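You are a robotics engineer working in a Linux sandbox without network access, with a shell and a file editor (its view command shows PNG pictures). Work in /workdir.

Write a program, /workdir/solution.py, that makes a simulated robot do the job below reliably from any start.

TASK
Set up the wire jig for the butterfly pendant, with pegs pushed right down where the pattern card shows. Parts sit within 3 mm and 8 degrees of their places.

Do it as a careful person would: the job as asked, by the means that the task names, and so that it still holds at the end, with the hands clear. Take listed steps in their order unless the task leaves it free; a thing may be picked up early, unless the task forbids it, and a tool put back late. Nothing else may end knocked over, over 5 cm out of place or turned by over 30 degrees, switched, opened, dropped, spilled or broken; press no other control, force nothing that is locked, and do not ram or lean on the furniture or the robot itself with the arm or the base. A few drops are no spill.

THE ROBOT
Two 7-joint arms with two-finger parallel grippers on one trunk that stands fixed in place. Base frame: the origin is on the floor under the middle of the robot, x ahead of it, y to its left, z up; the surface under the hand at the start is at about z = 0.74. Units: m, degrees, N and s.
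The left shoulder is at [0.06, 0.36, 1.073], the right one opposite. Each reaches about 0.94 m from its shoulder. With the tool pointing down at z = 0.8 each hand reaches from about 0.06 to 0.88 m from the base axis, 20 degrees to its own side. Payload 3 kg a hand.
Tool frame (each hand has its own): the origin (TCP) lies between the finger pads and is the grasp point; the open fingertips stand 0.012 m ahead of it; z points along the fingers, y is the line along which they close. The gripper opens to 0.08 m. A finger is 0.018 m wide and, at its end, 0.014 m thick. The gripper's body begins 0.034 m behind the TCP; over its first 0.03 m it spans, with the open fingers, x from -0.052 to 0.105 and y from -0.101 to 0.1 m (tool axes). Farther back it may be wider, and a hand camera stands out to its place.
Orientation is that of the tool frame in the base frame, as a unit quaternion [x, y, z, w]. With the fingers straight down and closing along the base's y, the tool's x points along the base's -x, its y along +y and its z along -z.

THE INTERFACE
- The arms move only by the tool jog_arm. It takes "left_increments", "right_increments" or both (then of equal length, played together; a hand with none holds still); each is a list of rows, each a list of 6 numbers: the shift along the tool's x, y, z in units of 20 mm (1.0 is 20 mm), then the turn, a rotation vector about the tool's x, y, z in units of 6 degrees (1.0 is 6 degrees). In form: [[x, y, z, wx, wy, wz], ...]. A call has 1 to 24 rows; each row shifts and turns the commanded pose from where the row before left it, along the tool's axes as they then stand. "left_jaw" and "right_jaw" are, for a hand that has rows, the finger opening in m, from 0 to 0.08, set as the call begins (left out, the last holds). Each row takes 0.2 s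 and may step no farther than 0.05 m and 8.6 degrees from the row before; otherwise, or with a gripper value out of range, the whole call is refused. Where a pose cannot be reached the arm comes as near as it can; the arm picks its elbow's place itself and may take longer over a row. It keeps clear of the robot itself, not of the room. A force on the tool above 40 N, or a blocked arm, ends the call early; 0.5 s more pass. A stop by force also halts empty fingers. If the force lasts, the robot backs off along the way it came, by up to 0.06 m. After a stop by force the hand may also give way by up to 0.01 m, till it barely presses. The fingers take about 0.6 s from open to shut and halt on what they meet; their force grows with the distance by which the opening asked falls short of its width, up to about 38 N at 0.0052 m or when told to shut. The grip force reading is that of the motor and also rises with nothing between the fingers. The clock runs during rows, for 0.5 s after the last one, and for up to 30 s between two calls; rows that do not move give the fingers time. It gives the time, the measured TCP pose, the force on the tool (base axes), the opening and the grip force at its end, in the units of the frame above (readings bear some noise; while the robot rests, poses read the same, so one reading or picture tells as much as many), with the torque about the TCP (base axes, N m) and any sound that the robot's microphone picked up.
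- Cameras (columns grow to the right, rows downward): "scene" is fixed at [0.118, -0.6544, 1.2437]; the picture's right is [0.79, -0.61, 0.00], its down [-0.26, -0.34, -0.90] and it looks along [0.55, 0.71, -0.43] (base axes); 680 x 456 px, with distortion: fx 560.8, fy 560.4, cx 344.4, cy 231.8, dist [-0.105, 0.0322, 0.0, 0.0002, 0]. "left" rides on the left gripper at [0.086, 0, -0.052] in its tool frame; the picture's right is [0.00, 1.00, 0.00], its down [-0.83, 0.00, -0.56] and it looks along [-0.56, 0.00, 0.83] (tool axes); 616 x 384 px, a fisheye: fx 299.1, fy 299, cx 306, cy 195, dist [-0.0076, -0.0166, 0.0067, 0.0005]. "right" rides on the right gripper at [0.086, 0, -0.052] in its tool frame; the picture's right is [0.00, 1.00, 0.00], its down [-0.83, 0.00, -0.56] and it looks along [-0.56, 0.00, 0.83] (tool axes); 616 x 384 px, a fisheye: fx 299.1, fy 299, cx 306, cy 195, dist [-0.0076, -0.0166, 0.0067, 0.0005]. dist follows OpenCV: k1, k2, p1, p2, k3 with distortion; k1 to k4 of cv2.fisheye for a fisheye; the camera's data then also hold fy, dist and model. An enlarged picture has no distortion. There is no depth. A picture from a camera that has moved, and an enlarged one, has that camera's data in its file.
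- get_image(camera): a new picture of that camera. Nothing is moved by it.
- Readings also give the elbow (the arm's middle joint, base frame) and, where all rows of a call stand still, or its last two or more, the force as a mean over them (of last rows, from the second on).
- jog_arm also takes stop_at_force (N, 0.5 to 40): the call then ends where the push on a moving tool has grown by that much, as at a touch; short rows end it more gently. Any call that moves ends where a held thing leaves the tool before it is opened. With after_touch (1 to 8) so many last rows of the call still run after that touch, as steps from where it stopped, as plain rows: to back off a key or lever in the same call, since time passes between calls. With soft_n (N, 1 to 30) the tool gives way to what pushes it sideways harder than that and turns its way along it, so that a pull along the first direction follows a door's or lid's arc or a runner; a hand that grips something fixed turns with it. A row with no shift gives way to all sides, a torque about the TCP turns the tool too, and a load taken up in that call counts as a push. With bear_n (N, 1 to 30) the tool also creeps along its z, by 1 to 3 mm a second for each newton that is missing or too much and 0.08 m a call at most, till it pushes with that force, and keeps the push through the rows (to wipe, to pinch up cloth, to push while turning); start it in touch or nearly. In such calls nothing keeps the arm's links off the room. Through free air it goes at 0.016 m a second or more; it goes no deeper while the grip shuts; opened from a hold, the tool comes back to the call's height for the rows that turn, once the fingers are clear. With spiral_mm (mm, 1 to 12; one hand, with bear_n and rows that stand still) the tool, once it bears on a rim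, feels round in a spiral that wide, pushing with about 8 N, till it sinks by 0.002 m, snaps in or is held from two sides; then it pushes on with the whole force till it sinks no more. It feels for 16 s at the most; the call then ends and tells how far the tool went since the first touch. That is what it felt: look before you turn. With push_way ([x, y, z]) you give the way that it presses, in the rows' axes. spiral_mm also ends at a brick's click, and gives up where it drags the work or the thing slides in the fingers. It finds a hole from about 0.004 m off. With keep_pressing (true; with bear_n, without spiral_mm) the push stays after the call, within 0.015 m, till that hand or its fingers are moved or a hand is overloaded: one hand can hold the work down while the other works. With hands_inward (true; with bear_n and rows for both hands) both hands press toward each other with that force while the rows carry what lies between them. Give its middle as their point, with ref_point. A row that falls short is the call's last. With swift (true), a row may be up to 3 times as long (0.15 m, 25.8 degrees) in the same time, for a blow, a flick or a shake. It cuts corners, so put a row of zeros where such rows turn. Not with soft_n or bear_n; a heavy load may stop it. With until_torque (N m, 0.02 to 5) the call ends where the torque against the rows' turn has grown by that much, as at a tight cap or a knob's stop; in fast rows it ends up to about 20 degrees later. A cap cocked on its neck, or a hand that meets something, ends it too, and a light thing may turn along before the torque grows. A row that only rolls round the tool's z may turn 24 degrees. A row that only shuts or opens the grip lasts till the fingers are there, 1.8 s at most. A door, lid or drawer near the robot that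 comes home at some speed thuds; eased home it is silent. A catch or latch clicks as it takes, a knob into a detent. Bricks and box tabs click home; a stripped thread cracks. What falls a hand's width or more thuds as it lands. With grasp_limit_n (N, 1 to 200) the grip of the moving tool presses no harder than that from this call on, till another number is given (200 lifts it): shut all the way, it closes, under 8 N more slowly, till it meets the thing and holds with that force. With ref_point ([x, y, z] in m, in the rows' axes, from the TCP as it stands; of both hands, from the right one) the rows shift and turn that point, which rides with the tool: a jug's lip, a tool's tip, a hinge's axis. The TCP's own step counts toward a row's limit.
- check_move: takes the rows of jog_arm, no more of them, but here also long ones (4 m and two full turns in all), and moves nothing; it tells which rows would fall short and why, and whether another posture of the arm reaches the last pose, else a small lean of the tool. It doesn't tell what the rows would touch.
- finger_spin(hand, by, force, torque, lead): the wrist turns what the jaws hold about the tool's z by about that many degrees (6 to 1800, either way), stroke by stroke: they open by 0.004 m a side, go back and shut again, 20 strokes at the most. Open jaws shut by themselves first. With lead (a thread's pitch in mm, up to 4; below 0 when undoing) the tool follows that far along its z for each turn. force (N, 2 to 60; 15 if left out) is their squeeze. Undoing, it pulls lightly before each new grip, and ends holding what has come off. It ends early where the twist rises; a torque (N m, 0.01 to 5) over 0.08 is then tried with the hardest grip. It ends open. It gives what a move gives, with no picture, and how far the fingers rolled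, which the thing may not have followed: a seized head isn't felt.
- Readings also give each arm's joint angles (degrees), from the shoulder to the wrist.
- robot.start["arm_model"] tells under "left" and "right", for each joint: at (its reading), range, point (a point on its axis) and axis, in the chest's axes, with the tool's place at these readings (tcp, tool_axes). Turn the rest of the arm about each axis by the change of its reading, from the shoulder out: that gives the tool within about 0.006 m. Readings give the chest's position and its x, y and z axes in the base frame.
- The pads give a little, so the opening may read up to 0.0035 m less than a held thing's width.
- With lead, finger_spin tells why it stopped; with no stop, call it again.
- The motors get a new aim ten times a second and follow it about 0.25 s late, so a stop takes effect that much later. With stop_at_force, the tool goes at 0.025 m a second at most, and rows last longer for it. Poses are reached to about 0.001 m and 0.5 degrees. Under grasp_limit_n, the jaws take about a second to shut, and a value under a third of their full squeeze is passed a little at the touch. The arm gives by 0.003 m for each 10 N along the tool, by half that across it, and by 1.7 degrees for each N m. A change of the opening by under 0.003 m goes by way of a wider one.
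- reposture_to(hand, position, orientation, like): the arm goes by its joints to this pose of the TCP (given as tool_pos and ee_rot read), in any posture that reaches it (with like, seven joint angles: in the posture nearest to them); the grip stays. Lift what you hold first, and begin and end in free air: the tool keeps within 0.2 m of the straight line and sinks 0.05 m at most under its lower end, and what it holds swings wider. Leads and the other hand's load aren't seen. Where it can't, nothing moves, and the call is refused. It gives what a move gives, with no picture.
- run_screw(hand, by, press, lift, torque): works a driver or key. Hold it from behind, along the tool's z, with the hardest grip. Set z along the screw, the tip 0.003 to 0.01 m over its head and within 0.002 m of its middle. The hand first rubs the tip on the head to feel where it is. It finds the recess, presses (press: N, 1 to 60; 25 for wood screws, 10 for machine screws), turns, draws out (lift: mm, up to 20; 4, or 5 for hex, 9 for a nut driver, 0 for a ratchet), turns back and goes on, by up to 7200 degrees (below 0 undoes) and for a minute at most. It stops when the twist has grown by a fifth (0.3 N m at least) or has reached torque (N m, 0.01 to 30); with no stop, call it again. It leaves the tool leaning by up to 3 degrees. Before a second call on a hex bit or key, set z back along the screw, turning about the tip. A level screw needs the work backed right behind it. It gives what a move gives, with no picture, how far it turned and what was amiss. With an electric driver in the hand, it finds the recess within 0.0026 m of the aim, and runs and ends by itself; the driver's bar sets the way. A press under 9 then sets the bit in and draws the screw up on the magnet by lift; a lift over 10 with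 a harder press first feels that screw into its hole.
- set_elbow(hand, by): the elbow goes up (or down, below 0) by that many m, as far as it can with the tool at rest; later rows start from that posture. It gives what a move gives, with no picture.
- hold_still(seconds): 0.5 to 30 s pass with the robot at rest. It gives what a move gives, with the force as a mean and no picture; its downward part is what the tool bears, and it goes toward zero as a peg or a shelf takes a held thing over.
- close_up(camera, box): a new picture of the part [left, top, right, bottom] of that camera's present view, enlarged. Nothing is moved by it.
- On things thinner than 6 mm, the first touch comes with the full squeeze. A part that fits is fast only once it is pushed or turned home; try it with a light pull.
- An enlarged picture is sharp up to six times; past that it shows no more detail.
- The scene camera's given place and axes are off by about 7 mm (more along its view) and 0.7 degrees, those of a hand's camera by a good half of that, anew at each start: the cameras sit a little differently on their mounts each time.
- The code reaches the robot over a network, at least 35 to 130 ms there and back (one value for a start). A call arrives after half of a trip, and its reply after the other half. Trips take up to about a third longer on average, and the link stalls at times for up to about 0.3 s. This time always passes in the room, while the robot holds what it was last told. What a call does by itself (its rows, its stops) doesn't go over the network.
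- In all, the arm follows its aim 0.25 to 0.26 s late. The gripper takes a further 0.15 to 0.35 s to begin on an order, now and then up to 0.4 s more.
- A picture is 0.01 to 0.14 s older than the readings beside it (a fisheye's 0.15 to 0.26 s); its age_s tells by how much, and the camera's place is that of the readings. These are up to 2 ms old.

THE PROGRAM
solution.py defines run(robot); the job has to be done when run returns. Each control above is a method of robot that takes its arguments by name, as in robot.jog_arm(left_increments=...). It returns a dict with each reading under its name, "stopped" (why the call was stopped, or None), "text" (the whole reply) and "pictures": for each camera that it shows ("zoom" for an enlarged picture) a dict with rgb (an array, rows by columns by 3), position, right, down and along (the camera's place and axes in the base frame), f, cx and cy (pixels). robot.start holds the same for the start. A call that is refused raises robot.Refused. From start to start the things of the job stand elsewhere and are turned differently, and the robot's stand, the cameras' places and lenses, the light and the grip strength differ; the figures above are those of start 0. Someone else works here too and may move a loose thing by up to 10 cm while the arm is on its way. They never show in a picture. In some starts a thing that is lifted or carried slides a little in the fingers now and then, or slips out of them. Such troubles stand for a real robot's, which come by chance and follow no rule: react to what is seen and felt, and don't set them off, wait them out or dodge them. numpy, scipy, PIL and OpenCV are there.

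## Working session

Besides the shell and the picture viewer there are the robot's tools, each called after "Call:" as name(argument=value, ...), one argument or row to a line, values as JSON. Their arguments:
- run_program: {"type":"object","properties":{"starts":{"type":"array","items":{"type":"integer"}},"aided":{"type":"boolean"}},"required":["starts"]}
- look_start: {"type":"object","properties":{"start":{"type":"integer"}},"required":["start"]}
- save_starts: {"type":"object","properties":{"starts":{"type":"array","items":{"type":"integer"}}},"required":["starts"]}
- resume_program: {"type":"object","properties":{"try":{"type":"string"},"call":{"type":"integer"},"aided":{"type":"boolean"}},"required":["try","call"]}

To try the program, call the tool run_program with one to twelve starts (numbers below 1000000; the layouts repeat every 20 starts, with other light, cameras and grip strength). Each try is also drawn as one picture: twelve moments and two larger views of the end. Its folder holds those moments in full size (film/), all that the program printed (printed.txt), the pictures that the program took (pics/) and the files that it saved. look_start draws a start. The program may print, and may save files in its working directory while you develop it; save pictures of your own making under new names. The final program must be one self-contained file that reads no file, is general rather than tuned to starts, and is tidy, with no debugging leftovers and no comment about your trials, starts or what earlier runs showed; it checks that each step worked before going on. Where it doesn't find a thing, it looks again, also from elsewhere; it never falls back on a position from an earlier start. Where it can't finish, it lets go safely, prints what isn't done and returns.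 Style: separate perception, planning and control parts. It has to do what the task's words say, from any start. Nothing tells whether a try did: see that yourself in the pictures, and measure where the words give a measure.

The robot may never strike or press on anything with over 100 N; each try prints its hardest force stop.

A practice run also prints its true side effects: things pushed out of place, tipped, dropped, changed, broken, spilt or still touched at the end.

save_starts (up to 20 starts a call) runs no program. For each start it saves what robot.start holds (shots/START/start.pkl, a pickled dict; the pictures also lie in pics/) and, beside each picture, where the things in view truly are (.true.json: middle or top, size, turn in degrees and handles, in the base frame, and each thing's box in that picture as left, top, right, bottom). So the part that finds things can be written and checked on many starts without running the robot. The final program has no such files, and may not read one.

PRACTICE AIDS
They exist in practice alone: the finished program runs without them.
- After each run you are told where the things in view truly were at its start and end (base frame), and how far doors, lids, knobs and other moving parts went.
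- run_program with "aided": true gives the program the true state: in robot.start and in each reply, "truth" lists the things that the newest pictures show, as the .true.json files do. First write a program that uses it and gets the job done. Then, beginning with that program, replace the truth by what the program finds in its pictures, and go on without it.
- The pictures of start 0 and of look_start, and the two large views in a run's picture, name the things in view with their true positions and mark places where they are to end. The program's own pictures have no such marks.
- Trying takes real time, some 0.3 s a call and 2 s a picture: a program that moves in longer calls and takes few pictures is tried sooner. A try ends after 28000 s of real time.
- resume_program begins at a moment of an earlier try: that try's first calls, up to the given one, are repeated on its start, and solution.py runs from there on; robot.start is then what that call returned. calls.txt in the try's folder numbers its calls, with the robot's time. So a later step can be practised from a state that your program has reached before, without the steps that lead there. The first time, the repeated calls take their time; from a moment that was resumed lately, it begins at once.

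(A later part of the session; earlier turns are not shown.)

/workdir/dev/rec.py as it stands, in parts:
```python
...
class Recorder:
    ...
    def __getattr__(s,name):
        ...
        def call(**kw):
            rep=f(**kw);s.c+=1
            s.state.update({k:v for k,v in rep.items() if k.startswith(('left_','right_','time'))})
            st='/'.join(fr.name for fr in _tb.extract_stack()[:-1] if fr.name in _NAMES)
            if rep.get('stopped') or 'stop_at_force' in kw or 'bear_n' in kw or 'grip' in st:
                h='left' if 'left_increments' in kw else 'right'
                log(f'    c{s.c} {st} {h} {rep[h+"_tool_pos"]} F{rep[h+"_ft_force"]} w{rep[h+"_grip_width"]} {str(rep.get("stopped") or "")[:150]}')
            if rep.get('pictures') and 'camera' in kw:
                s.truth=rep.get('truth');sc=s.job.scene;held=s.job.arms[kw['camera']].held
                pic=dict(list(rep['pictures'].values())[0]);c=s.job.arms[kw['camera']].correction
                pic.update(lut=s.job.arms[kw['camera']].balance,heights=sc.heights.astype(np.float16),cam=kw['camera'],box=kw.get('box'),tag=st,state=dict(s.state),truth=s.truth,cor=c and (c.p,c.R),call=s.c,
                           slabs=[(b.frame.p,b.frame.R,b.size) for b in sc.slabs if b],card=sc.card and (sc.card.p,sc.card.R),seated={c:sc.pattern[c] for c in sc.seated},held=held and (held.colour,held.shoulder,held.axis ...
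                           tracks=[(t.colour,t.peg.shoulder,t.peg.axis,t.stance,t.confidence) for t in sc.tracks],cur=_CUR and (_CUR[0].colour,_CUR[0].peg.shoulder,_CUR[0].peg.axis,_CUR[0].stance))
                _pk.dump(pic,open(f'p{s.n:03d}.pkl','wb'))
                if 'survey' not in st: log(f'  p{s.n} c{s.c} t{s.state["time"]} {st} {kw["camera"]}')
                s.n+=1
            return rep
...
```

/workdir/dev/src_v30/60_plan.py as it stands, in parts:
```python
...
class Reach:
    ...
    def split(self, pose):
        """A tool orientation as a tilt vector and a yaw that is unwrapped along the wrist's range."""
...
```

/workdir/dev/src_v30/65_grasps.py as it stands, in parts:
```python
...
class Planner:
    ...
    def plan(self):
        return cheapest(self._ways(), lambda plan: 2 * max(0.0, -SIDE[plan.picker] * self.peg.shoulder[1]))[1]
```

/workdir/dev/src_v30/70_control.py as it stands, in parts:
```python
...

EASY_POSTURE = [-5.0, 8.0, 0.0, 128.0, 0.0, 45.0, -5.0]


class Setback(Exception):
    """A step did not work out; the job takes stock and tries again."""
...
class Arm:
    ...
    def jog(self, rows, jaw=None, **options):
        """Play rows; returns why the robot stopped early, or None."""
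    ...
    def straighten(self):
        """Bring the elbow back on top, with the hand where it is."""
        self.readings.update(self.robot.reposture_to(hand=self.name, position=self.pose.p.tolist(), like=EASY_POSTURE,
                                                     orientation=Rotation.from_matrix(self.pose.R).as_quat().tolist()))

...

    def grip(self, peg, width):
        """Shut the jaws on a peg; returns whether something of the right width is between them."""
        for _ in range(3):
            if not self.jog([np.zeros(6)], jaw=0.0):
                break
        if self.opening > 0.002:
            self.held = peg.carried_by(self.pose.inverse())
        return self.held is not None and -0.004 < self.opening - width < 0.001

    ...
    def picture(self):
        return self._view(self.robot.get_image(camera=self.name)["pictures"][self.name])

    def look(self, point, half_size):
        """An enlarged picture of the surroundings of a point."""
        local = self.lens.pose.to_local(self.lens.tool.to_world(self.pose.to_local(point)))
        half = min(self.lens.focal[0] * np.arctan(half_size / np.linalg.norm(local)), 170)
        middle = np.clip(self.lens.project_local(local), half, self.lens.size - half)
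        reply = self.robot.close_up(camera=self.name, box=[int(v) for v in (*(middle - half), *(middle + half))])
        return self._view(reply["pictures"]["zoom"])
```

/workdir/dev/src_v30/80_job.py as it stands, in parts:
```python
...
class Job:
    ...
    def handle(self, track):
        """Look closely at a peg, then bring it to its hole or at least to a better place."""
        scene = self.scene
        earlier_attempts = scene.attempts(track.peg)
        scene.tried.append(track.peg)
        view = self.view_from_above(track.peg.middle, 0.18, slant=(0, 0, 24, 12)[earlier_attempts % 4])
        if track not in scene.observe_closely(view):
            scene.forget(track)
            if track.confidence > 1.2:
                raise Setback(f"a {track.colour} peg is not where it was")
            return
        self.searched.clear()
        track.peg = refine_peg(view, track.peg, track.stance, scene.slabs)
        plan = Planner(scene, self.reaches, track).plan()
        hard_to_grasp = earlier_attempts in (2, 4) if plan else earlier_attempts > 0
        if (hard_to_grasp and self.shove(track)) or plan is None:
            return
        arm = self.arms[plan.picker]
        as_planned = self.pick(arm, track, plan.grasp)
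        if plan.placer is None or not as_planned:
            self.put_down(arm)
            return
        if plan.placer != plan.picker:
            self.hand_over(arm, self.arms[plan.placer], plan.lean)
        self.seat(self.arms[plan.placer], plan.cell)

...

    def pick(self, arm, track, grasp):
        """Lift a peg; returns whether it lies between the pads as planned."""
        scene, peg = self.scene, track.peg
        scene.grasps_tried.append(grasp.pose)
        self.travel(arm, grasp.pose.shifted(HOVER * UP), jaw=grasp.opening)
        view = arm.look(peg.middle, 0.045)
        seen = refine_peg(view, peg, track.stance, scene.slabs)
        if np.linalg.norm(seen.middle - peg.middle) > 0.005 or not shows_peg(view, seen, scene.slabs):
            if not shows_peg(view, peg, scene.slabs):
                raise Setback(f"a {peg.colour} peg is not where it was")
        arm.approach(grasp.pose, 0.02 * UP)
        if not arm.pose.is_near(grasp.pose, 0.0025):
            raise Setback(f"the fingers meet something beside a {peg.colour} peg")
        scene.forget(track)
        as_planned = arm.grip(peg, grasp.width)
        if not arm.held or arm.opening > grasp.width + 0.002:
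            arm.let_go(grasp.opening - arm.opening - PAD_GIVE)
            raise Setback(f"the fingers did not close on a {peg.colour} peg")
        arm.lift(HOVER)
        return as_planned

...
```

Call:
resume_program(
  try="030_start4136",
  call=181,
  aided=true,
)

```text
start 4136: the program ran to its end; ended at 322 s after 7 calls; force stops 0; side effects: jig black is still touched; picture: runs/033_start4136/film.png
truly, at the start (base frame, m): wire jig plate middle [0.599, 0.095, 0.748], turned 36.0 degrees; blue jig peg middle [0.593, 0.276, 0.755], turned -40.0 degrees; gold jig peg middle [0.702, 0.475, 0.755], turned 16.0 degrees; red jig peg middle [0.708, 0.325, 0.761], turned 89.0 degrees; black jig peg middle [0.789, 0.364, 0.746], turned -179.0 degrees; black jig peg middle [0.785, 0.249, 0.746], turned 112.0 degrees; black jig peg middle [0.681, -0.222, 0.746], turned -69.0 degrees; red jig peg middle [0.72, -0.092, 0.761], turned 90.0 degrees; blue jig peg middle [0.72, -0.14, 0.761], turned 90.0 degrees; red jig peg middle [0.766, -0.269, 0.755], turned -93.0 degrees; black jig peg middle [0.782, -0.032, 0.746], turned 12.0 degrees; gold jig peg middle [0.823, -0.179, 0.752], turned 91.0 degrees; green jig peg middle [0.659, 0.278, 0.761], turned 89.0 degrees; green jig peg middle [0.707, 0.277, 0.761], turned 89.0 degrees; green jig peg middle [0.672, -0.092, 0.761], turned 90.0 degrees; dark peg block middle [0.72, -0.14, 0.749], turned -90.0 degrees
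truly, at the end (base frame, m): wire jig plate middle [0.599, 0.095, 0.748], turned 36.0 degrees; blue jig peg middle [0.65, 0.087, 0.759], turned -41.0 degrees; gold jig peg middle [0.622, 0.156, 0.759], turned -15.0 degrees; red jig peg middle [0.589, 0.11, 0.759], turned 60.0 degrees; black jig peg middle [0.789, 0.364, 0.746], turned -179.0 degrees; black jig peg middle [0.785, 0.252, 0.784], turned 72.0 degrees; black jig peg middle [0.681, -0.222, 0.746], turned -69.0 degrees; red jig peg middle [0.631, 0.051, 0.759], turned 88.0 degrees; blue jig peg middle [0.591, 0.045, 0.759], turned 109.0 degrees; red jig peg middle [0.691, -0.278, 0.748], turned -83.0 degrees; black jig peg middle [0.782, -0.032, 0.746], turned 12.0 degrees; gold jig peg middle [0.823, -0.179, 0.752], turned 91.0 degrees; green jig peg middle [0.71, 0.285, 0.761], turned 145.0 degrees; pale peg block middle [0.707, 0.332, 0.749], turned -86.0 degrees; butterfly pattern card middle [0.924, 0.116, 0.873], turned -90.0 degrees; teal beaded t-shirt middle [0.926, 0.451, 0.774], its own corners (two of the hem, then the upper outer ends) [[1.005, 0.459, 0.741], [0.934, 0.447, 0.741], [0.877, 0.549, 0.741], [0.98, 0.376, 0.741]], the middle of its top edge [0.839, 0.475, 0.748], 20% lying open
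start 316.6 {'tool_pos': [0.7899, 0.2521, 0.7548], 'ft_force': [-0.5, 0.1, 0.2], 'grip_width': 0.0305, 'grasp_force': 0.1} None
    [('black', [0.789, 0.364, 0.746], 90, -179.0), ('black', [0.785, 0.249, 0.746], 90, 112.0), ('green', [0.707, 0.277, 0.761], 0, 89.0), ('pale ', [0.708, 0.325, 0.749], 0, -91.0)]
grip 318.9 {'tool_pos': [0.7899, 0.252, 0.7549], 'ft_force': [0.4, -0.4, -0.1], 'grip_width': 0.0204, 'grasp_force': 6.5} None
    [('black', [0.789, 0.364, 0.746], 90, -179.0), ('black', [0.785, 0.249, 0.746], 90, 111.0), ('green', [0.707, 0.277, 0.761], 0, 89.0), ('pale ', [0.708, 0.325, 0.749], 0, -91.0)]
grip 320.7 {'tool_pos': [0.7898, 0.2517, 0.7555], 'ft_force': [0.2, -0.2, 2.5], 'grip_width': 0.0114, 'grasp_force': 35.1} None
    [('black', [0.789, 0.364, 0.746], 90, -179.0), ('black', [0.786, 0.253, 0.746], 86, 72.0), ('green', [0.71, 0.285, 0.761], 0, 145.0), ('pale ', [0.707, 0.332, 0.749], 0, -86.0)]
lift 322.3 {'tool_pos': [0.7893, 0.2505, 0.7932], 'ft_force': [-0.3, 0.7, 0.4], 'grip_width': 0.0114, 'grasp_force': 35.3} None
    [('black', [0.789, 0.364, 0.746], 90, -179.0), ('black', [0.785, 0.252, 0.784], 86, 72.0), ('green', [0.71, 0.285, 0.761], 0, 145.0), ('pale ', [0.707, 0.332, 0.749], 0, -86.0)]
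```

```bash
cd /workdir && python - <<'E'
def sub(path,pairs):
    s=open(path).read()
    for a,b in pairs:
        assert s.count(a)==1,a
        s=s.replace(a,b)
    open(path,'w').write(s)
sub('src/70_control.py',[
('''EASY_POSTURE = [-5.0, 8.0, 0.0, 128.0, 0.0, 45.0, -5.0]
''','''EASY_POSTURE = [-5.0, 8.0, 0.0, 128.0, 0.0, 45.0, -5.0]
# A peg that is only moved may be held across its corners, where a firm grip would make it snap round.
GENTLE_GRIP, FIRM_GRIP = 6, 200
'''),
("def grip(self, peg, width):","def grip(self, peg, width, force=FIRM_GRIP):"),
("if not self.jog([np.zeros(6)], jaw=0.0):","if not self.jog([np.zeros(6)], jaw=0.0, grasp_limit_n=force):"),
])
sub('src/80_job.py',[
("as_planned = self.pick(arm, track, plan.grasp)","as_planned = self.pick(arm, track, plan.grasp, FIRM_GRIP if plan.placer else GENTLE_GRIP)"),
("def pick(self, arm, track, grasp):","def pick(self, arm, track, grasp, force):"),
("as_planned = arm.grip(peg, grasp.width)","as_planned = arm.grip(peg, grasp.width, force)"),
])
C=[l.split() for l in open('/workdir/runs/030_start4051/calls.txt')]
s=''.join({'jog_arm':'j','close_up':'C','get_image':'G','reposture_to':'R'}[c[3]] for c in C)
import re
for m in re.finditer('(?<=[^C])C([jR]{5,})(?=C)',s):
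    i=m.start();print(C[i][0],[round(float(C[k][1])-float(C[k-1][1]),1) for k in range(i+1,m.end())])
E
grep -h "stopped" runs/0[12]*/log.txt | grep -v "as much as was asked" | cut -c1-260 | head -20; grep -c "PLAN.*>None" runs/02[126]*/log.txt | awk -F: '$2>0' | tr '\n' ' '
```

```text
46 [1.7, 1.7, 1.2, 2.1, 3.7]
64 [1.9, 1.8, 1.3, 2.0, 3.3]
85 [1.9, 1.7, 0.8, 1.3, 2.0, 3.1]
106 [2.0, 1.6, 1.2, 2.2, 4.3]
125 [1.9, 1.6, 0.9, 1.2, 2.0, 3.3]
145 [1.9, 1.9, 1.3, 2.1, 3.6]
163 [1.9, 1.8, 0.9, 1.1, 0.9, 2.0, 3.9]
184 [1.7, 1.7, 1.2, 2.1, 3.7, 2.4, 2.4, 1.2, 2.1, 2.1]
199 [1.7, 1.8, 0.8, 1.2, 2.1, 3.6, 4.6, 1.5, 1.4, 0.9, 1.4, 1.3, 1.2, 4.8, 1.9, 3.9]
232 [1.7, 1.8, 1.3, 2.0, 3.4, 2.5, 0.8, 2.3, 1.3, 2.0, 2.1]
251 [1.9, 1.7, 1.2, 2.0, 5.3, 4.4, 1.5, 1.4, 1.3, 1.0, 1.2, 4.9, 2.0, 3.5]
282 [1.8, 1.7, 0.8, 1.3, 2.0, 5.6, 2.0, 4.3, 1.7, 1.4, 0.8, 1.3, 1.2, 1.3, 4.8, 4.7]
314 [2.0, 1.6, 0.8, 1.3, 2.0, 5.5, 0.8, 4.5, 1.6, 1.5, 1.3, 1.0, 1.2, 4.9, 2.6, 3.4]
    c76 handle/seat left [0.607, 0.0874, 0.8126] F[-0.2, -0.5, 0.1] w0.0 stopped in row 16 (left hand): the held thing left the tool; the commanded pose is now the measured one
SETBACK stopped in row 16 (left hand): the held thing left the tool; the commanded pose is now the measured one
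    c203 handle/seat/push_home right [0.5643, 0.0239, 0.7728] F[0.3, -0.2, 1.7] w0.0143 stopped in row 3 (right hand): it sank and bears again, or is held from two sides; the commanded pose is now the measured one
    c233 handle/seat/push_home right [0.5894, -0.0077, 0.7726] F[-0.3, -0.5, 1.4] w0.0118 stopped in row 3 (right hand): it sank and bears again, or is held from two sides; the commanded pose is now the measured one
    c102 handle/seat/push_home left [0.5266, -0.0235, 0.7718] F[-0.3, -1.0, 0.9] w0.015 stopped in row 3 (left hand): it sank and bears again, or is held from two sides; the commanded pose is now the measured one
    c155 handle/seat right [0.6706, -0.1909, 0.8135] F[-0.1, 0.0, 0.3] w0.0 stopped in row 1 (right hand): the held thing left the tool; the commanded pose is now the measured one
SETBACK stopped in row 1 (right hand): the held thing left the tool; the commanded pose is now the measured one
    c240 handle/put_down left [0.598, 0.363, 0.8331] F[-0.7, -0.2, 0.8] w0.0 stopped in row 9 (left hand): the held thing left the tool; the commanded pose is now the measured one
SETBACK stopped in row 9 (left hand): the held thing left the tool; the commanded pose is now the measured one
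    c389 handle/hand_over left [0.5184, -0.167, 0.8351] F[1.5, 1.1, 0.2] w0.0 stopped in row 7 (left hand): the held thing left the tool; the commanded pose is now the measured one
SETBACK stopped in row 7 (left hand): the held thing left the tool; the commanded pose is now the measured one
    c60 handle/seat/push_home left [0.5831, 0.151, 0.7708] F[-0.6, 0.1, 0.0] w0.0179 stopped in row 3 (left hand): it sank and bears again, or is held from two sides; the commanded pose is now the measured one
    c205 handle/seat/push_home right [0.608, 0.0495, 0.7725] F[1.7, 0.3, 0.8] w0.0117 stopped in row 3 (right hand): it sank and bears again, or is held from two sides; the commanded pose is now the measured one
    c78 handle/seat/push_home left [0.7154, -0.0022, 0.7718] F[-0.2, 0.2, -0.5] w0.0179 stopped in row 3 (left hand): it sank and bears again, or is held from two sides; the commanded pose is now the measured one
    c152 handle/seat/push_home left [0.6267, 0.1045, 0.7731] F[-1.1, -0.9, 0.1] w0.0146 stopped in row 3 (left hand): it sank and bears again, or is held from two sides; the commanded pose is now the measured one
    c84 handle/seat/push_home right [0.5799, 0.018, 0.7717] F[-1.3, -1.1, 1.5] w0.0228 stopped in row 3 (right hand): it sank and bears again, or is held from two sides; the commanded pose is now the measured one
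    c271 handle/seat/push_home right [0.6555, 0.0343, 0.7715] F[-0.2, -0.5, 0.6] w0.0147 stopped in row 3 (right hand): it sank and bears again, or is held from two sides; the commanded pose is now the measured one
    c102 handle/seat/push_home left [0.5646, 0.1864, 0.7716] F[0.6, 0.5, 0.9] w0.0229 stopped in row 3 (left hand): it sank and bears again, or is held from two sides; the commanded pose is now the measured one
    c291 handle/seat/push_home right [0.5438, 0.1145, 0.7738] F[-1.1, -0.8, 1.6] w0.0114 stopped in row 3 (right hand): it sank and bears again, or is held from two sides; the commanded pose is now the measured one
    c321 handle/seat/push_home left [0.5969, 0.1687, 0.7741] F[1.2, -1.5, 1.2] w0.0117 stopped in row 3 (left hand): it sank and bears again, or is held from two sides; the commanded pose is now the measured one
runs/021_start1024/log.txt:13 runs/021_start1052/log.txt:2 runs/021_start1053/log.txt:1 runs/021_start1078/log.txt:1 runs/021_start1088/log.txt:2 runs/021_start112/log.txt:2 runs/021_start585/log.txt:2 runs/021_start851/log.txt:2 runs/022_start1015/log.txt:1 runs/022_start1024/log.txt:3 runs/022_start1041/log.txt:1 runs/022_start1058/log.txt:1 runs/022_start1059/log.txt:1 runs/022_start1066/log.txt:1 runs/022_start1069/log.txt:2 runs/022_start1076/log.txt:5 runs/026_start1004/log.txt:1 runs/026_start1009/log.txt:2 runs/026_start1010/log.txt:2 runs/026_start1012/log.txt:3 runs/026_start1016/log.txt:4 runs/026_start1017/log.txt:2 
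```

```bash
cd /workdir && cat > solution.py <<'E'
def run(robot):
    s=robot.start
    print(s.get('stopped'));print(s['text'][:700])
    r=robot.get_image(camera='right')
    print([(t['name'][:5],t['centre'],t.get('tilt')) for t in r['truth'] if 'shirt' not in t['name']])
E
```

```text
(no output)
```

Call:
resume_program(
  try="030_start4051",
  call=167,
  aided=true,
)

```text
start 4051: the program ran to its end; ended at 280 s after 1 calls; force stops 1, the hardest at 40 N; side effects: jig red is still touched; picture: runs/034_start4051/film.png
truly, at the start (base frame, m): wire jig plate middle [0.555, 0.08, 0.748], turned -172.0 degrees; blue jig peg middle [0.651, 0.474, 0.755], turned -113.0 degrees; gold jig peg middle [0.556, 0.307, 0.755], turned -174.0 degrees; red jig peg middle [0.66, 0.292, 0.761], turned 91.0 degrees; black jig peg middle [0.786, 0.369, 0.746], turned 58.0 degrees; black jig peg middle [0.753, 0.106, 0.746], turned -76.0 degrees; black jig peg middle [0.507, -0.179, 0.746], turned -150.0 degrees; red jig peg middle [0.635, -0.068, 0.755], turned -168.0 degrees; blue jig peg middle [0.67, -0.19, 0.761], turned 90.0 degrees; red jig peg middle [0.67, -0.238, 0.761], turned 90.0 degrees; black jig peg middle [0.773, -0.148, 0.746], turned 85.0 degrees; gold jig peg middle [0.746, -0.287, 0.755], turned 129.0 degrees; green jig peg middle [0.613, 0.243, 0.761], turned 91.0 degrees; green jig peg middle [0.661, 0.244, 0.761], turned 91.0 degrees; pale peg block middle [0.66, 0.292, 0.749], turned -89.0 degrees; green jig peg middle [0.622, -0.142, 0.761], turned 90.0 degrees
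truly, at the end (base frame, m): wire jig plate middle [0.555, 0.08, 0.748], turned -172.0 degrees; blue jig peg middle [0.586, 0.121, 0.759], turned -158.0 degrees; gold jig peg middle [0.614, 0.051, 0.759], turned 157.0 degrees; red jig peg middle [0.557, 0.062, 0.759], turned 61.0 degrees; black jig peg middle [0.786, 0.369, 0.746], turned 58.0 degrees; black jig peg middle [0.753, 0.106, 0.746], turned -76.0 degrees; black jig peg middle [0.507, -0.179, 0.746], turned -150.0 degrees; red jig peg middle [0.548, 0.133, 0.759], turned -169.0 degrees; blue jig peg middle [0.515, 0.111, 0.759], turned 125.0 degrees; red jig peg middle [0.67, -0.238, 0.761], turned 92.0 degrees; black jig peg middle [0.773, -0.148, 0.746], turned 85.0 degrees; gold jig peg middle [0.506, 0.037, 0.759], turned -156.0 degrees; dark peg block middle [0.67, -0.19, 0.749], turned -90.0 degrees; green jig peg middle [0.622, -0.142, 0.761], turned 90.0 degrees; purple beaded t-shirt middle [0.884, -0.301, 0.774], its own corners (two of the hem, then the upper outer ends) [[0.805, -0.309, 0.741], [0.876, -0.297, 0.741], [0.933, -0.398, 0.741], [0.83, -0.225, 0.741]], the middle of its top edge [0.971, -0.324, 0.748], 20% lying open; pale peg block middle [0.66, 0.292, 0.749], turned -89.0 degrees
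stopped in row 1 (right hand): the force on the tool passed its limit at 40 N (the readings are from after the stop); the commanded pose is now the measured one
time: 279.7
left_tool_pos: [0.5695, 0.4192, 0.9602]
left_ee_rot: [0.002, 1.0, 0.002, 0.003]
left_ft_force: [-0.2, 0.8, -0.4]
left_mean force: [-0.26, 0.21, 0.0]
left_torque: [-0.01, 0.03, -0.02]
left_grip_width: 0.0203
left_grasp_force: 0.0
left_joint angles: [-2.3, 2.7, -4.3, 133.2, 0.0, 43.8, -6.8]
left_elbow: [0.1567, 0.3692, 1.384]
right_tool_pos: [0.6687, -0.2387, 0.7765]
right_ee_rot: [-0.13, 0.989, 0.008, 0.071]
right_ft_force: [-0.3, -0.2, 1.5]
right_mean force: [-0.96, -0.23, 0.73]
right_torque: [-0.03, 0.02, -0.01]
right_grip_width: 0.0146
right_grasp_force: 33.7
right_joint angles: [9.6, 37.4, 1.5, 115.8, -1.1, 18.7, -3.3]
right_elbow: [0.3133, -0.3156, 1.2711]
right joints allow 
[('wire ', [0.555, 0.08, 0.748], 0), ('blue ', [0.586, 0.121, 0.759], 0), ('gold ', [0.614, 0.051, 0.759], 0), ('red j', [0.557, 0.062, 0.759], 0), ('black', [0.786, 0.369, 0.746], 90), ('black', [0.753, 0.106, 0.746], 90), ('black', [0.507, -0.179, 0.746], 90), ('red j', [0.548, 0.133, 0.759], 0), ('blue ', [0.515, 0.111, 0.759], 0), ('red j', [0.67, -0.238, 0.761], 1), ('black', [0.773, -0.148, 0.746], 90), ('gold ', [0.506, 0.037, 0.759], 0), ('dark ', [0.67, -0.19, 0.749], 0), ('green', [0.622, -0.142, 0.761], 0), ('pale ', [0.66, 0.292, 0.749], 0)]
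```

```bash
cd /workdir && python - <<'E'
def sub(path,pairs):
    s=open(path).read()
    for a,b in pairs:
        assert s.count(a)==1,a
        s=s.replace(a,b)
    open(path,'w').write(s)
sub('src/70_control.py',[
('''# A peg that is only moved may be held across its corners, where a firm grip would make it snap round.
''',''),
('''    def grip(self, peg, width, force=FIRM_GRIP):
        """Shut the jaws on a peg; returns whether something of the right width is between them."""
        for _ in range(3):
            if not self.jog([np.zeros(6)], jaw=0.0, grasp_limit_n=force):
                break
''','''    def shut(self, force):
        for _ in range(3):
            if not self.jog([np.zeros(6)], jaw=0.0, grasp_limit_n=force):
                break

    def grip(self, peg, width, firmly=True):
        """Ease the jaws shut on a peg; returns whether something of the right width is between them."""
        self.shut(GENTLE_GRIP)
        if firmly and self.opening < width + 0.004:
            self.shut(FIRM_GRIP)
'''),
])
sub('src/80_job.py',[
("        as_planned = self.pick(arm, track, plan.grasp, FIRM_GRIP if plan.placer else GENTLE_GRIP)",
"        # A peg that is only moved may be held across its corners, where a firm grip would make it snap round.\n        as_planned = self.pick(arm, track, plan.grasp, firmly=plan.placer is not None)"),
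("def pick(self, arm, track, grasp, force):","def pick(self, arm, track, grasp, firmly):"),
("as_planned = arm.grip(peg, grasp.width, force)","as_planned = arm.grip(peg, grasp.width, firmly)"),
])
E
sed -i "s/or 'grip' in st:/or 'grip' in st or 'let_go' in st:/" dev/rec.py
dev/build.sh; awk 'length>120' src/*.py; diff <(cat src/[0-9]*.py) dev/solution_v30.py
```

```text
1503d1502
< GENTLE_GRIP, FIRM_GRIP = 6, 200
1590c1589,1590
<     def shut(self, force):
---
>     def grip(self, peg, width):
>         """Shut the jaws on a peg; returns whether something of the right width is between them."""
1592c1592
<             if not self.jog([np.zeros(6)], jaw=0.0, grasp_limit_n=force):
---
>             if not self.jog([np.zeros(6)], jaw=0.0):
1594,1599d1593
< 
<     def grip(self, peg, width, firmly=True):
<         """Ease the jaws shut on a peg; returns whether something of the right width is between them."""
<         self.shut(GENTLE_GRIP)
<         if firmly and self.opening < width + 0.004:
<             self.shut(FIRM_GRIP)
1770,1771c1764
<         # A peg that is only moved may be held across its corners, where a firm grip would make it snap round.
<         as_planned = self.pick(arm, track, plan.grasp, firmly=plan.placer is not None)
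---
>         as_planned = self.pick(arm, track, plan.grasp)
1798c1791
<     def pick(self, arm, track, grasp, firmly):
---
>     def pick(self, arm, track, grasp):
1812c1805
<         as_planned = arm.grip(peg, grasp.width, firmly)
---
>         as_planned = arm.grip(peg, grasp.width)
```

Call:
run_program(
  starts=[4136,4072,4051,1076],
  aided=true,
)

```text
start 4136: the program ran to its end; ended at 1039 s after 522 calls; force stops 0; side effects: none; picture: runs/035_start4136/film.png
truly, at the start (base frame, m): wire jig plate middle [0.599, 0.095, 0.748], turned 36.0 degrees; blue jig peg middle [0.593, 0.276, 0.755], turned -40.0 degrees; gold jig peg middle [0.702, 0.475, 0.755], turned 16.0 degrees; red jig peg middle [0.708, 0.325, 0.761], turned 89.0 degrees; black jig peg middle [0.789, 0.364, 0.746], turned -179.0 degrees; black jig peg middle [0.785, 0.249, 0.746], turned 112.0 degrees; black jig peg middle [0.681, -0.222, 0.746], turned -69.0 degrees; red jig peg middle [0.72, -0.092, 0.761], turned 90.0 degrees; blue jig peg middle [0.72, -0.14, 0.761], turned 90.0 degrees; red jig peg middle [0.766, -0.269, 0.755], turned -93.0 degrees; black jig peg middle [0.782, -0.032, 0.746], turned 12.0 degrees; gold jig peg middle [0.823, -0.179, 0.752], turned 91.0 degrees; green jig peg middle [0.659, 0.278, 0.761], turned 89.0 degrees; green jig peg middle [0.707, 0.277, 0.761], turned 89.0 degrees; green jig peg middle [0.672, -0.092, 0.761], turned 90.0 degrees; dark peg block middle [0.72, -0.14, 0.749], turned -90.0 degrees
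truly, at the end (base frame, m): wire jig plate middle [0.599, 0.095, 0.748], turned 36.0 degrees; blue jig peg middle [0.649, 0.088, 0.759], turned -66.0 degrees; gold jig peg middle [0.622, 0.156, 0.759], turned -14.0 degrees; red jig peg middle [0.589, 0.11, 0.759], turned 59.0 degrees; black jig peg middle [0.627, 0.116, 0.759], turned 80.0 degrees; black jig peg middle [0.582, 0.149, 0.759], turned -110.0 degrees; black jig peg middle [0.552, 0.128, 0.759], turned -70.0 degrees; red jig peg middle [0.61, 0.081, 0.759], turned 45.0 degrees; blue jig peg middle [0.591, 0.045, 0.759], turned 107.0 degrees; red jig peg middle [0.63, 0.052, 0.759], turned -63.0 degrees; black jig peg middle [0.57, 0.075, 0.759], turned -121.0 degrees; gold jig peg middle [0.535, 0.092, 0.759], turned 75.0 degrees; green jig peg middle [0.659, 0.278, 0.761], turned 89.0 degrees; pale peg block middle [0.708, 0.325, 0.749], turned -91.0 degrees; green jig peg middle [0.707, 0.277, 0.761], turned 89.0 degrees; dark peg block middle [0.72, -0.139, 0.749], turned -90.0 degrees
gold peg set in B8
blue peg set in F7
red peg set in G5
red peg set in C5
red peg set in E5
blue peg set in F3
black peg set in A6
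Taking stock again: stopped in row 17 (left hand): the held thing left the tool; the commanded pose is now the measured one
gold peg set in B2
black peg set in A4
black peg set in D3
Taking stock again: a black peg is not where it was
black peg set in D7
The jig is set up.

start 4072: the program ran to its end; ended at 854 s after 445 calls; force stops 0; side effects: none; picture: runs/035_start4072/film.png
truly, at the start (base frame, m): wire jig plate middle [0.558, 0.056, 0.748], turned -157.0 degrees; blue jig peg middle [0.658, 0.42, 0.755], turned -121.0 degrees; gold jig peg middle [0.737, 0.452, 0.755], turned -89.0 degrees; red jig peg middle [0.67, 0.29, 0.761], turned 90.0 degrees; black jig peg middle [0.775, 0.385, 0.746], turned -106.0 degrees; black jig peg middle [0.759, 0.116, 0.746], turned 0.0 degrees; black jig peg middle [0.622, -0.238, 0.761], turned 90.0 degrees; red jig peg middle [0.728, -0.007, 0.755], turned 99.0 degrees; blue jig peg middle [0.67, -0.19, 0.761], turned 90.0 degrees; red jig peg middle [0.67, -0.238, 0.761], turned 90.0 degrees; black jig peg middle [0.718, -0.142, 0.761], turned 90.0 degrees; gold jig peg middle [0.794, -0.187, 0.755], turned 90.0 degrees; green jig peg middle [0.622, -0.142, 0.761], turned 90.0 degrees; dark peg block middle [0.67, -0.19, 0.749], turned -90.0 degrees; green jig peg middle [0.622, 0.242, 0.761], turned 90.0 degrees; green jig peg middle [0.67, 0.242, 0.761], turned 90.0 degrees
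truly, at the end (base frame, m): wire jig plate middle [0.556, 0.056, 0.748], turned -157.0 degrees; blue jig peg middle [0.575, 0.103, 0.759], turned -165.0 degrees; gold jig peg middle [0.62, 0.044, 0.759], turned -132.0 degrees; red jig peg middle [0.55, 0.073, 0.759], turned 60.0 degrees; black jig peg middle [0.523, 0.042, 0.759], turned 9.0 degrees; black jig peg middle [0.59, 0.07, 0.759], turned -81.0 degrees; black jig peg middle [0.595, 0.013, 0.759], turned 107.0 degrees; red jig peg middle [0.535, 0.106, 0.759], turned 98.0 degrees; blue jig peg middle [0.509, 0.074, 0.759], turned 120.0 degrees; red jig peg middle [0.564, 0.04, 0.759], turned 162.0 degrees; black jig peg middle [0.561, -0.001, 0.759], turned 108.0 degrees; gold jig peg middle [0.521, 0.001, 0.759], turned 135.0 degrees; pale peg block middle [0.67, 0.29, 0.749], turned -90.0 degrees; green jig peg middle [0.622, 0.242, 0.761], turned 91.0 degrees; green jig peg middle [0.67, 0.242, 0.761], turned 90.0 degrees; dark peg block middle [0.67, -0.19, 0.749], turned -90.0 degrees
gold peg set in B2
Taking stock again: stopped in row 12 (left hand): the held thing left the tool; the commanded pose is now the measured one
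red peg set in G5
gold peg set in B8
red peg set in E5
black peg set in A6
blue peg set in F7
black peg set in A4
Taking stock again: stopped in row 11 (right hand): the held thing left the tool; the commanded pose is now the measured one
blue peg set in F3
black peg set in D7
black peg set in D3
red peg set in C5
The jig is set up.

start 4051: the program ran to its end; ended at 1035 s after 523 calls; force stops 0; side effects: none; picture: runs/035_start4051/film.png
truly, at the start (base frame, m): wire jig plate middle [0.555, 0.08, 0.748], turned -172.0 degrees; blue jig peg middle [0.651, 0.474, 0.755], turned -113.0 degrees; gold jig peg middle [0.556, 0.307, 0.755], turned -174.0 degrees; red jig peg middle [0.66, 0.292, 0.761], turned 91.0 degrees; black jig peg middle [0.786, 0.369, 0.746], turned 58.0 degrees; black jig peg middle [0.753, 0.106, 0.746], turned -76.0 degrees; black jig peg middle [0.507, -0.179, 0.746], turned -150.0 degrees; red jig peg middle [0.635, -0.068, 0.755], turned -168.0 degrees; blue jig peg middle [0.67, -0.19, 0.761], turned 90.0 degrees; red jig peg middle [0.67, -0.238, 0.761], turned 90.0 degrees; black jig peg middle [0.773, -0.148, 0.746], turned 85.0 degrees; gold jig peg middle [0.746, -0.287, 0.755], turned 129.0 degrees; green jig peg middle [0.613, 0.243, 0.761], turned 91.0 degrees; green jig peg middle [0.661, 0.244, 0.761], turned 91.0 degrees; pale peg block middle [0.66, 0.292, 0.749], turned -89.0 degrees; green jig peg middle [0.622, -0.142, 0.761], turned 90.0 degrees
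truly, at the end (base frame, m): wire jig plate middle [0.555, 0.08, 0.748], turned -172.0 degrees; blue jig peg middle [0.586, 0.121, 0.759], turned 109.0 degrees; gold jig peg middle [0.613, 0.051, 0.759], turned 156.0 degrees; red jig peg middle [0.552, 0.098, 0.759], turned 31.0 degrees; black jig peg middle [0.58, 0.029, 0.759], turned -54.0 degrees; black jig peg middle [0.52, 0.075, 0.759], turned -106.0 degrees; black jig peg middle [0.544, 0.024, 0.759], turned -66.0 degrees; red jig peg middle [0.547, 0.134, 0.759], turned -168.0 degrees; blue jig peg middle [0.515, 0.111, 0.759], turned 90.0 degrees; red jig peg middle [0.557, 0.062, 0.759], turned 135.0 degrees; black jig peg middle [0.591, 0.085, 0.759], turned -93.0 degrees; gold jig peg middle [0.506, 0.037, 0.759], turned -156.0 degrees; pale peg block middle [0.66, 0.292, 0.749], turned -89.0 degrees; green jig peg middle [0.613, 0.243, 0.761], turned 92.0 degrees; green jig peg middle [0.661, 0.244, 0.761], turned 91.0 degrees; dark peg block middle [0.67, -0.19, 0.749], turned -90.0 degrees
Taking stock again: stopped in row 14 (left hand): the held thing left the tool; the commanded pose is now the measured one
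gold peg set in B2
red peg set in G5
gold peg set in B8
red peg set in E5
blue peg set in F7
red peg set in C5
Taking stock again: stopped in row 7 (left hand): the held thing left the tool; the commanded pose is now the measured one
Taking stock again: the fingers did not close on a blue peg
black peg set in A4
black peg set in D3
black peg set in A6
blue peg set in F3
Taking stock again: stopped in row 7 (left hand): the held thing left the tool; the commanded pose is now the measured one
black peg set in D7
The jig is set up.

start 1076: the program ran to its end; ended at 1102 s after 555 calls; force stops 0; side effects: none; picture: runs/035_start1076/film.png
truly, at the start (base frame, m): wire jig plate middle [0.599, 0.095, 0.748], turned 36.0 degrees; blue jig peg middle [0.593, 0.276, 0.755], turned -40.0 degrees; gold jig peg middle [0.702, 0.475, 0.755], turned 16.0 degrees; red jig peg middle [0.708, 0.325, 0.761], turned 89.0 degrees; black jig peg middle [0.789, 0.364, 0.746], turned -179.0 degrees; black jig peg middle [0.785, 0.249, 0.746], turned 112.0 degrees; black jig peg middle [0.681, -0.222, 0.746], turned -69.0 degrees; red jig peg middle [0.72, -0.092, 0.761], turned 90.0 degrees; blue jig peg middle [0.72, -0.14, 0.761], turned 90.0 degrees; red jig peg middle [0.766, -0.269, 0.755], turned -93.0 degrees; black jig peg middle [0.782, -0.032, 0.746], turned 12.0 degrees; gold jig peg middle [0.823, -0.179, 0.752], turned 91.0 degrees; green jig peg middle [0.659, 0.278, 0.761], turned 89.0 degrees; dark peg block middle [0.72, -0.14, 0.749], turned -90.0 degrees; green jig peg middle [0.707, 0.277, 0.761], turned 89.0 degrees; green jig peg middle [0.672, -0.092, 0.761], turned 90.0 degrees
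truly, at the end (base frame, m): wire jig plate middle [0.599, 0.095, 0.748], turned 36.0 degrees; blue jig peg middle [0.649, 0.087, 0.759], turned -56.0 degrees; gold jig peg middle [0.621, 0.156, 0.759], turned -14.0 degrees; red jig peg middle [0.588, 0.11, 0.759], turned 58.0 degrees; black jig peg middle [0.628, 0.117, 0.759], turned -155.0 degrees; black jig peg middle [0.582, 0.15, 0.759], turned -94.0 degrees; black jig peg middle [0.57, 0.074, 0.759], turned -120.0 degrees; red jig peg middle [0.63, 0.051, 0.759], turned 90.0 degrees; blue jig peg middle [0.591, 0.045, 0.759], turned 109.0 degrees; red jig peg middle [0.61, 0.08, 0.759], turned -97.0 degrees; black jig peg middle [0.553, 0.128, 0.759], turned 92.0 degrees; gold jig peg middle [0.534, 0.093, 0.759], turned 102.0 degrees; green jig peg middle [0.659, 0.278, 0.761], turned 89.0 degrees; pale peg block middle [0.708, 0.325, 0.749], turned -91.0 degrees; green jig peg middle [0.707, 0.277, 0.761], turned 89.0 degrees; dark peg block middle [0.72, -0.14, 0.749], turned -90.0 degrees
gold peg set in B8
blue peg set in F7
Taking stock again: a red peg is not where it was
red peg set in C5
red peg set in G5
blue peg set in F3
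Taking stock again: stopped in row 12 (right hand): the held thing left the tool; the commanded pose is now the measured one
black peg set in A6
Taking stock again: stopped in row 20 (right hand): the held thing left the tool; the commanded pose is now the measured one
black peg set in A4
gold peg set in B2
black peg set in D3
red peg set in E5
Taking stock again: a black peg is not where it was
black peg set in D7
The jig is set up.
```

```bash
cd /workdir && for d in runs/035_*; do echo "=== $d"; grep -v "^  p[0-9]\|REFINE\|approach" $d/log.txt | grep -B7 "^SETBACK stopped\|^SETBACK the fingers" | grep -v "^NEXT\|PLATE\|HELD\|push_home" | cut -c1-175; done; echo; grep -c "PLAN.*>None" runs/035*/log.txt
```

```text
=== runs/035_start1076
    c183 handle/pick/grip left [0.7907, 0.2514, 0.7556] F[0.4, 0.4, 0.6] w0.0201 
    c187 handle/put_down left [0.4793, -0.0602, 0.755] F[-0.6, 0.7, 0.7] w0.0201 stopped in row 8 (left hand): the force on the tool changed by as much as was asked; the comma
    c188 handle/put_down/let_go left [0.4792, -0.0601, 0.755] F[-0.1, -0.7, -0.3] w0.037 
  PLAN black [ 0.7809 -0.0299  0.7465] [-0.22  0.98  0.  ] right>None None lean0.0 yaw13 at [ 0.7821 -0.0327  0.7552] w0.0300 d[ 1.4  6.9 25.4 30. ]
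    c200 handle/pick/grip right [0.7816, -0.0326, 0.7551] F[-0.2, 0.0, -0.7] w0.0294 
    c202 handle/put_down right [0.5578, -0.1205, 0.803] F[0.8, -0.8, -1.2] w0.0172 stopped in row 12 (right hand): the held thing left the tool; the commanded pose is now the 
SETBACK stopped in row 12 (right hand): the held thing left the tool; the commanded pose is now the measured one
--
    c264 handle/seat/let_go left [0.5812, 0.1499, 0.7744] F[-0.2, 0.2, 0.6] w0.0173 
  PLAN black [ 0.5347 -0.1319  0.7465] [-0.46  0.89  0.  ] right>left A4 lean15 yaw117 at [ 0.5296 -0.1222  0.7538] w0.0048 d[30. 30. 30. 30.]
    c276 handle/pick/grip right [0.5295, -0.1218, 0.7542] F[0.2, -0.4, -0.1] w0.0043 
    c277 handle/pick/grip right [0.5295, -0.1218, 0.7542] F[0.6, -0.2, 0.6] w0.0034 
    c279 handle/hand_over right [0.5394, -0.0694, 0.8465] F[-0.1, 0.0, -0.3] w0.0 stopped in row 20 (right hand): the held thing left the tool; the commanded pose is now the m
SETBACK stopped in row 20 (right hand): the held thing left the tool; the commanded pose is now the measured one
=== runs/035_start4051
SURVEY [0.5554 0.0796 0.7554] 2 [('gol', 0.56, 0.31, ' pin', 1.9), ('blu', 0.65, 0.47, ' pin', 2.9), ('red', 0.66, 0.29, 'ated', 2.6), ('bla', 0.79, 0.37, 'ying', 2.6), ('bla'
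  PLAN blue [0.6517 0.4733 0.752 ] [-0. -0. -1.] left>left F3 lean0 yaw15 at [0.6517 0.4733 0.7683] w0.0190 d[30. 30. 30. 30.]
    c51 handle/pick/grip left [0.6514, 0.4727, 0.7687] F[-0.6, 0.8, 0.0] w0.0184 
    c52 handle/pick/grip left [0.6514, 0.4727, 0.7687] F[0.0, 0.9, -0.6] w0.0181 
    c54 handle/seat left [0.5862, 0.1281, 0.8318] F[0.5, -1.0, -0.2] w0.0002 stopped in row 14 (left hand): the held thing left the tool; the commanded pose is now the measure
SETBACK stopped in row 14 (left hand): the held thing left the tool; the commanded pose is now the measured one
--
    c199 handle/seat/let_go right [0.5572, 0.0617, 0.7731] F[-0.1, -0.5, 0.7] w0.0205 
  PLAN black [0.7831 0.3702 0.7465] [-0.85  0.52  0.  ] left>None None lean0.0 yaw39 at [0.783  0.3655 0.7538] w0.0310 d[30.  30.  16.  11.6]
    c210 handle/pick/grip left [0.7838, 0.366, 0.7538] F[0.6, 0.8, 0.0] w0.0302 
    c212 handle/put_down left [0.677, 0.3189, 0.8295] F[-2.9, 0.9, -0.2] w0.0134 stopped in row 7 (left hand): the held thing left the tool; the commanded pose is now the meas
SETBACK stopped in row 7 (left hand): the held thing left the tool; the commanded pose is now the measured one
    c217 clear_hands/put_down left [0.5, 0.2399, 0.7531] F[0.7, 0.7, 0.1] w0.0 
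    c218 clear_hands/put_down/let_go left [0.5, 0.2399, 0.7531] F[-0.5, -0.6, 0.3] w0.0172 
SURVEY [0.5555 0.0798 0.7553] 2 [('blu', 0.64, 0.26, 'ated', 2.8), ('bla', 0.76, 0.37, 'ying', 2.7), ('bla', 0.75, 0.1, 'ying', 3.7), ('bla', 0.78, -0.15, 'ying', 3.7), ('bla'
  PLAN blue [0.6352 0.2558 0.758 ] [-0. -0. -1.] left>left F3 lean8 yaw15 at [0.6344 0.2556 0.7754] w0.0190 d[ 4.3  5.4 30.  30. ]
    c252 handle/pick/grip left [0.6342, 0.2559, 0.7756] F[0.6, -0.1, 0.5] w0.0252 
    c253 handle/pick/let_go left [0.6342, 0.2559, 0.7756] F[0.1, 0.8, 0.2] w0.0281 
SETBACK the fingers did not close on a blue peg
--
    c446 handle/seat/let_go right [0.5865, 0.1196, 0.7773] F[1.2, 0.4, -1.1] w0.0238 
  PLAN black [0.5126 0.2343 0.7465] [ 0.96 -0.27  0.  ] left>right D7 lean15 yaw-16 at [0.5231 0.2313 0.7538] w0.0048 d[30.  16.6 30.  30. ]
    c458 handle/pick/grip left [0.5229, 0.2315, 0.7541] F[0.1, -0.4, 0.1] w0.0044 
    c459 handle/pick/grip left [0.5229, 0.2316, 0.7541] F[-0.6, -0.2, -0.1] w0.0044 
    c461 handle/hand_over left [0.5275, 0.1936, 0.8366] F[0.1, -1.4, -0.8] w0.0 stopped in row 7 (left hand): the held thing left the tool; the commanded pose is now the measu
SETBACK stopped in row 7 (left hand): the held thing left the tool; the commanded pose is now the measured one
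=== runs/035_start4072
    c61 handle/seat/let_go left [0.6209, 0.0434, 0.7724] F[-0.1, 0.5, -0.2] w0.0291 
  PLAN blue [0.6572 0.4198 0.752 ] [-0. -0. -1.] left>left F3 lean0 yaw0 at [0.6572 0.4198 0.7683] w0.0190 d[28.8 30.  30.  30. ]
    c70 handle/pick/grip left [0.6568, 0.4197, 0.7681] F[0.6, -0.1, -0.3] w0.0187 
    c71 handle/pick/grip left [0.6568, 0.4197, 0.7681] F[0.0, -0.4, 1.0] w0.0183 
    c73 handle/seat left [0.5836, 0.1349, 0.8314] F[-1.1, -1.7, 0.4] w0.0 stopped in row 12 (left hand): the held thing left the tool; the commanded pose is now the measured o
SETBACK stopped in row 12 (left hand): the held thing left the tool; the commanded pose is now the measured one
--
    c228 handle/seat/let_go right [0.5954, 0.0124, 0.7722] F[-1.0, 0.0, -0.6] w0.0181 
  PLAN red [ 0.67   -0.2389  0.758 ] [-0. -0. -1.] right>right C5 lean0 yaw15 at [ 0.67   -0.2389  0.7743] w0.0160 d[ 4. 30. 30. 30.]
    c238 handle/pick/grip right [0.6699, -0.239, 0.7735] F[-0.1, -0.1, 0.9] w0.0152 
    c239 handle/pick/grip right [0.6699, -0.239, 0.7735] F[0.7, 0.4, -0.5] w0.0148 
    c241 handle/seat right [0.6028, -0.0624, 0.8317] F[-0.4, 1.6, -0.1] w0.0001 stopped in row 11 (right hand): the held thing left the tool; the commanded pose is now the mea
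SETBACK stopped in row 11 (right hand): the held thing left the tool; the commanded pose is now the measured one
=== runs/035_start4136
  PLAN gold [ 0.8197 -0.1785  0.752 ] [-1.   -0.01  0.  ] right>left B2 lean15 yaw1 at [ 0.8087 -0.1786  0.7583] w0.0048 d[ 8.9 30.  14.4 12.2]
    c256 handle/pick/grip right [0.8091, -0.1793, 0.758] F[-0.3, -0.6, -1.0] w0.0045 
    c257 handle/pick/grip right [0.8091, -0.1793, 0.758] F[-0.7, -0.6, 0.0] w0.0043 
    c264 handle/hand_over/grip left [0.5513, 0.013, 0.8832] F[-0.3, 0.4, 0.4] w0.0236 
    c265 handle/hand_over/grip left [0.5511, 0.0131, 0.8832] F[1.3, -0.8, 0.3] w0.0229 
    c266 handle/hand_over/let_go right [0.5516, -0.0104, 0.8647] F[0.2, -1.1, 0.0] w0.02 
    c270 handle/seat left [0.5323, 0.0942, 0.8259] F[0.1, 0.4, -0.2] w0.0 stopped in row 17 (left hand): the held thing left the tool; the commanded pose is now the measured o
SETBACK stopped in row 17 (left hand): the held thing left the tool; the commanded pose is now the measured one

runs/035_start1076/log.txt:5
runs/035_start4051/log.txt:3
runs/035_start4072/log.txt:2
runs/035_start4136/log.txt:5
```

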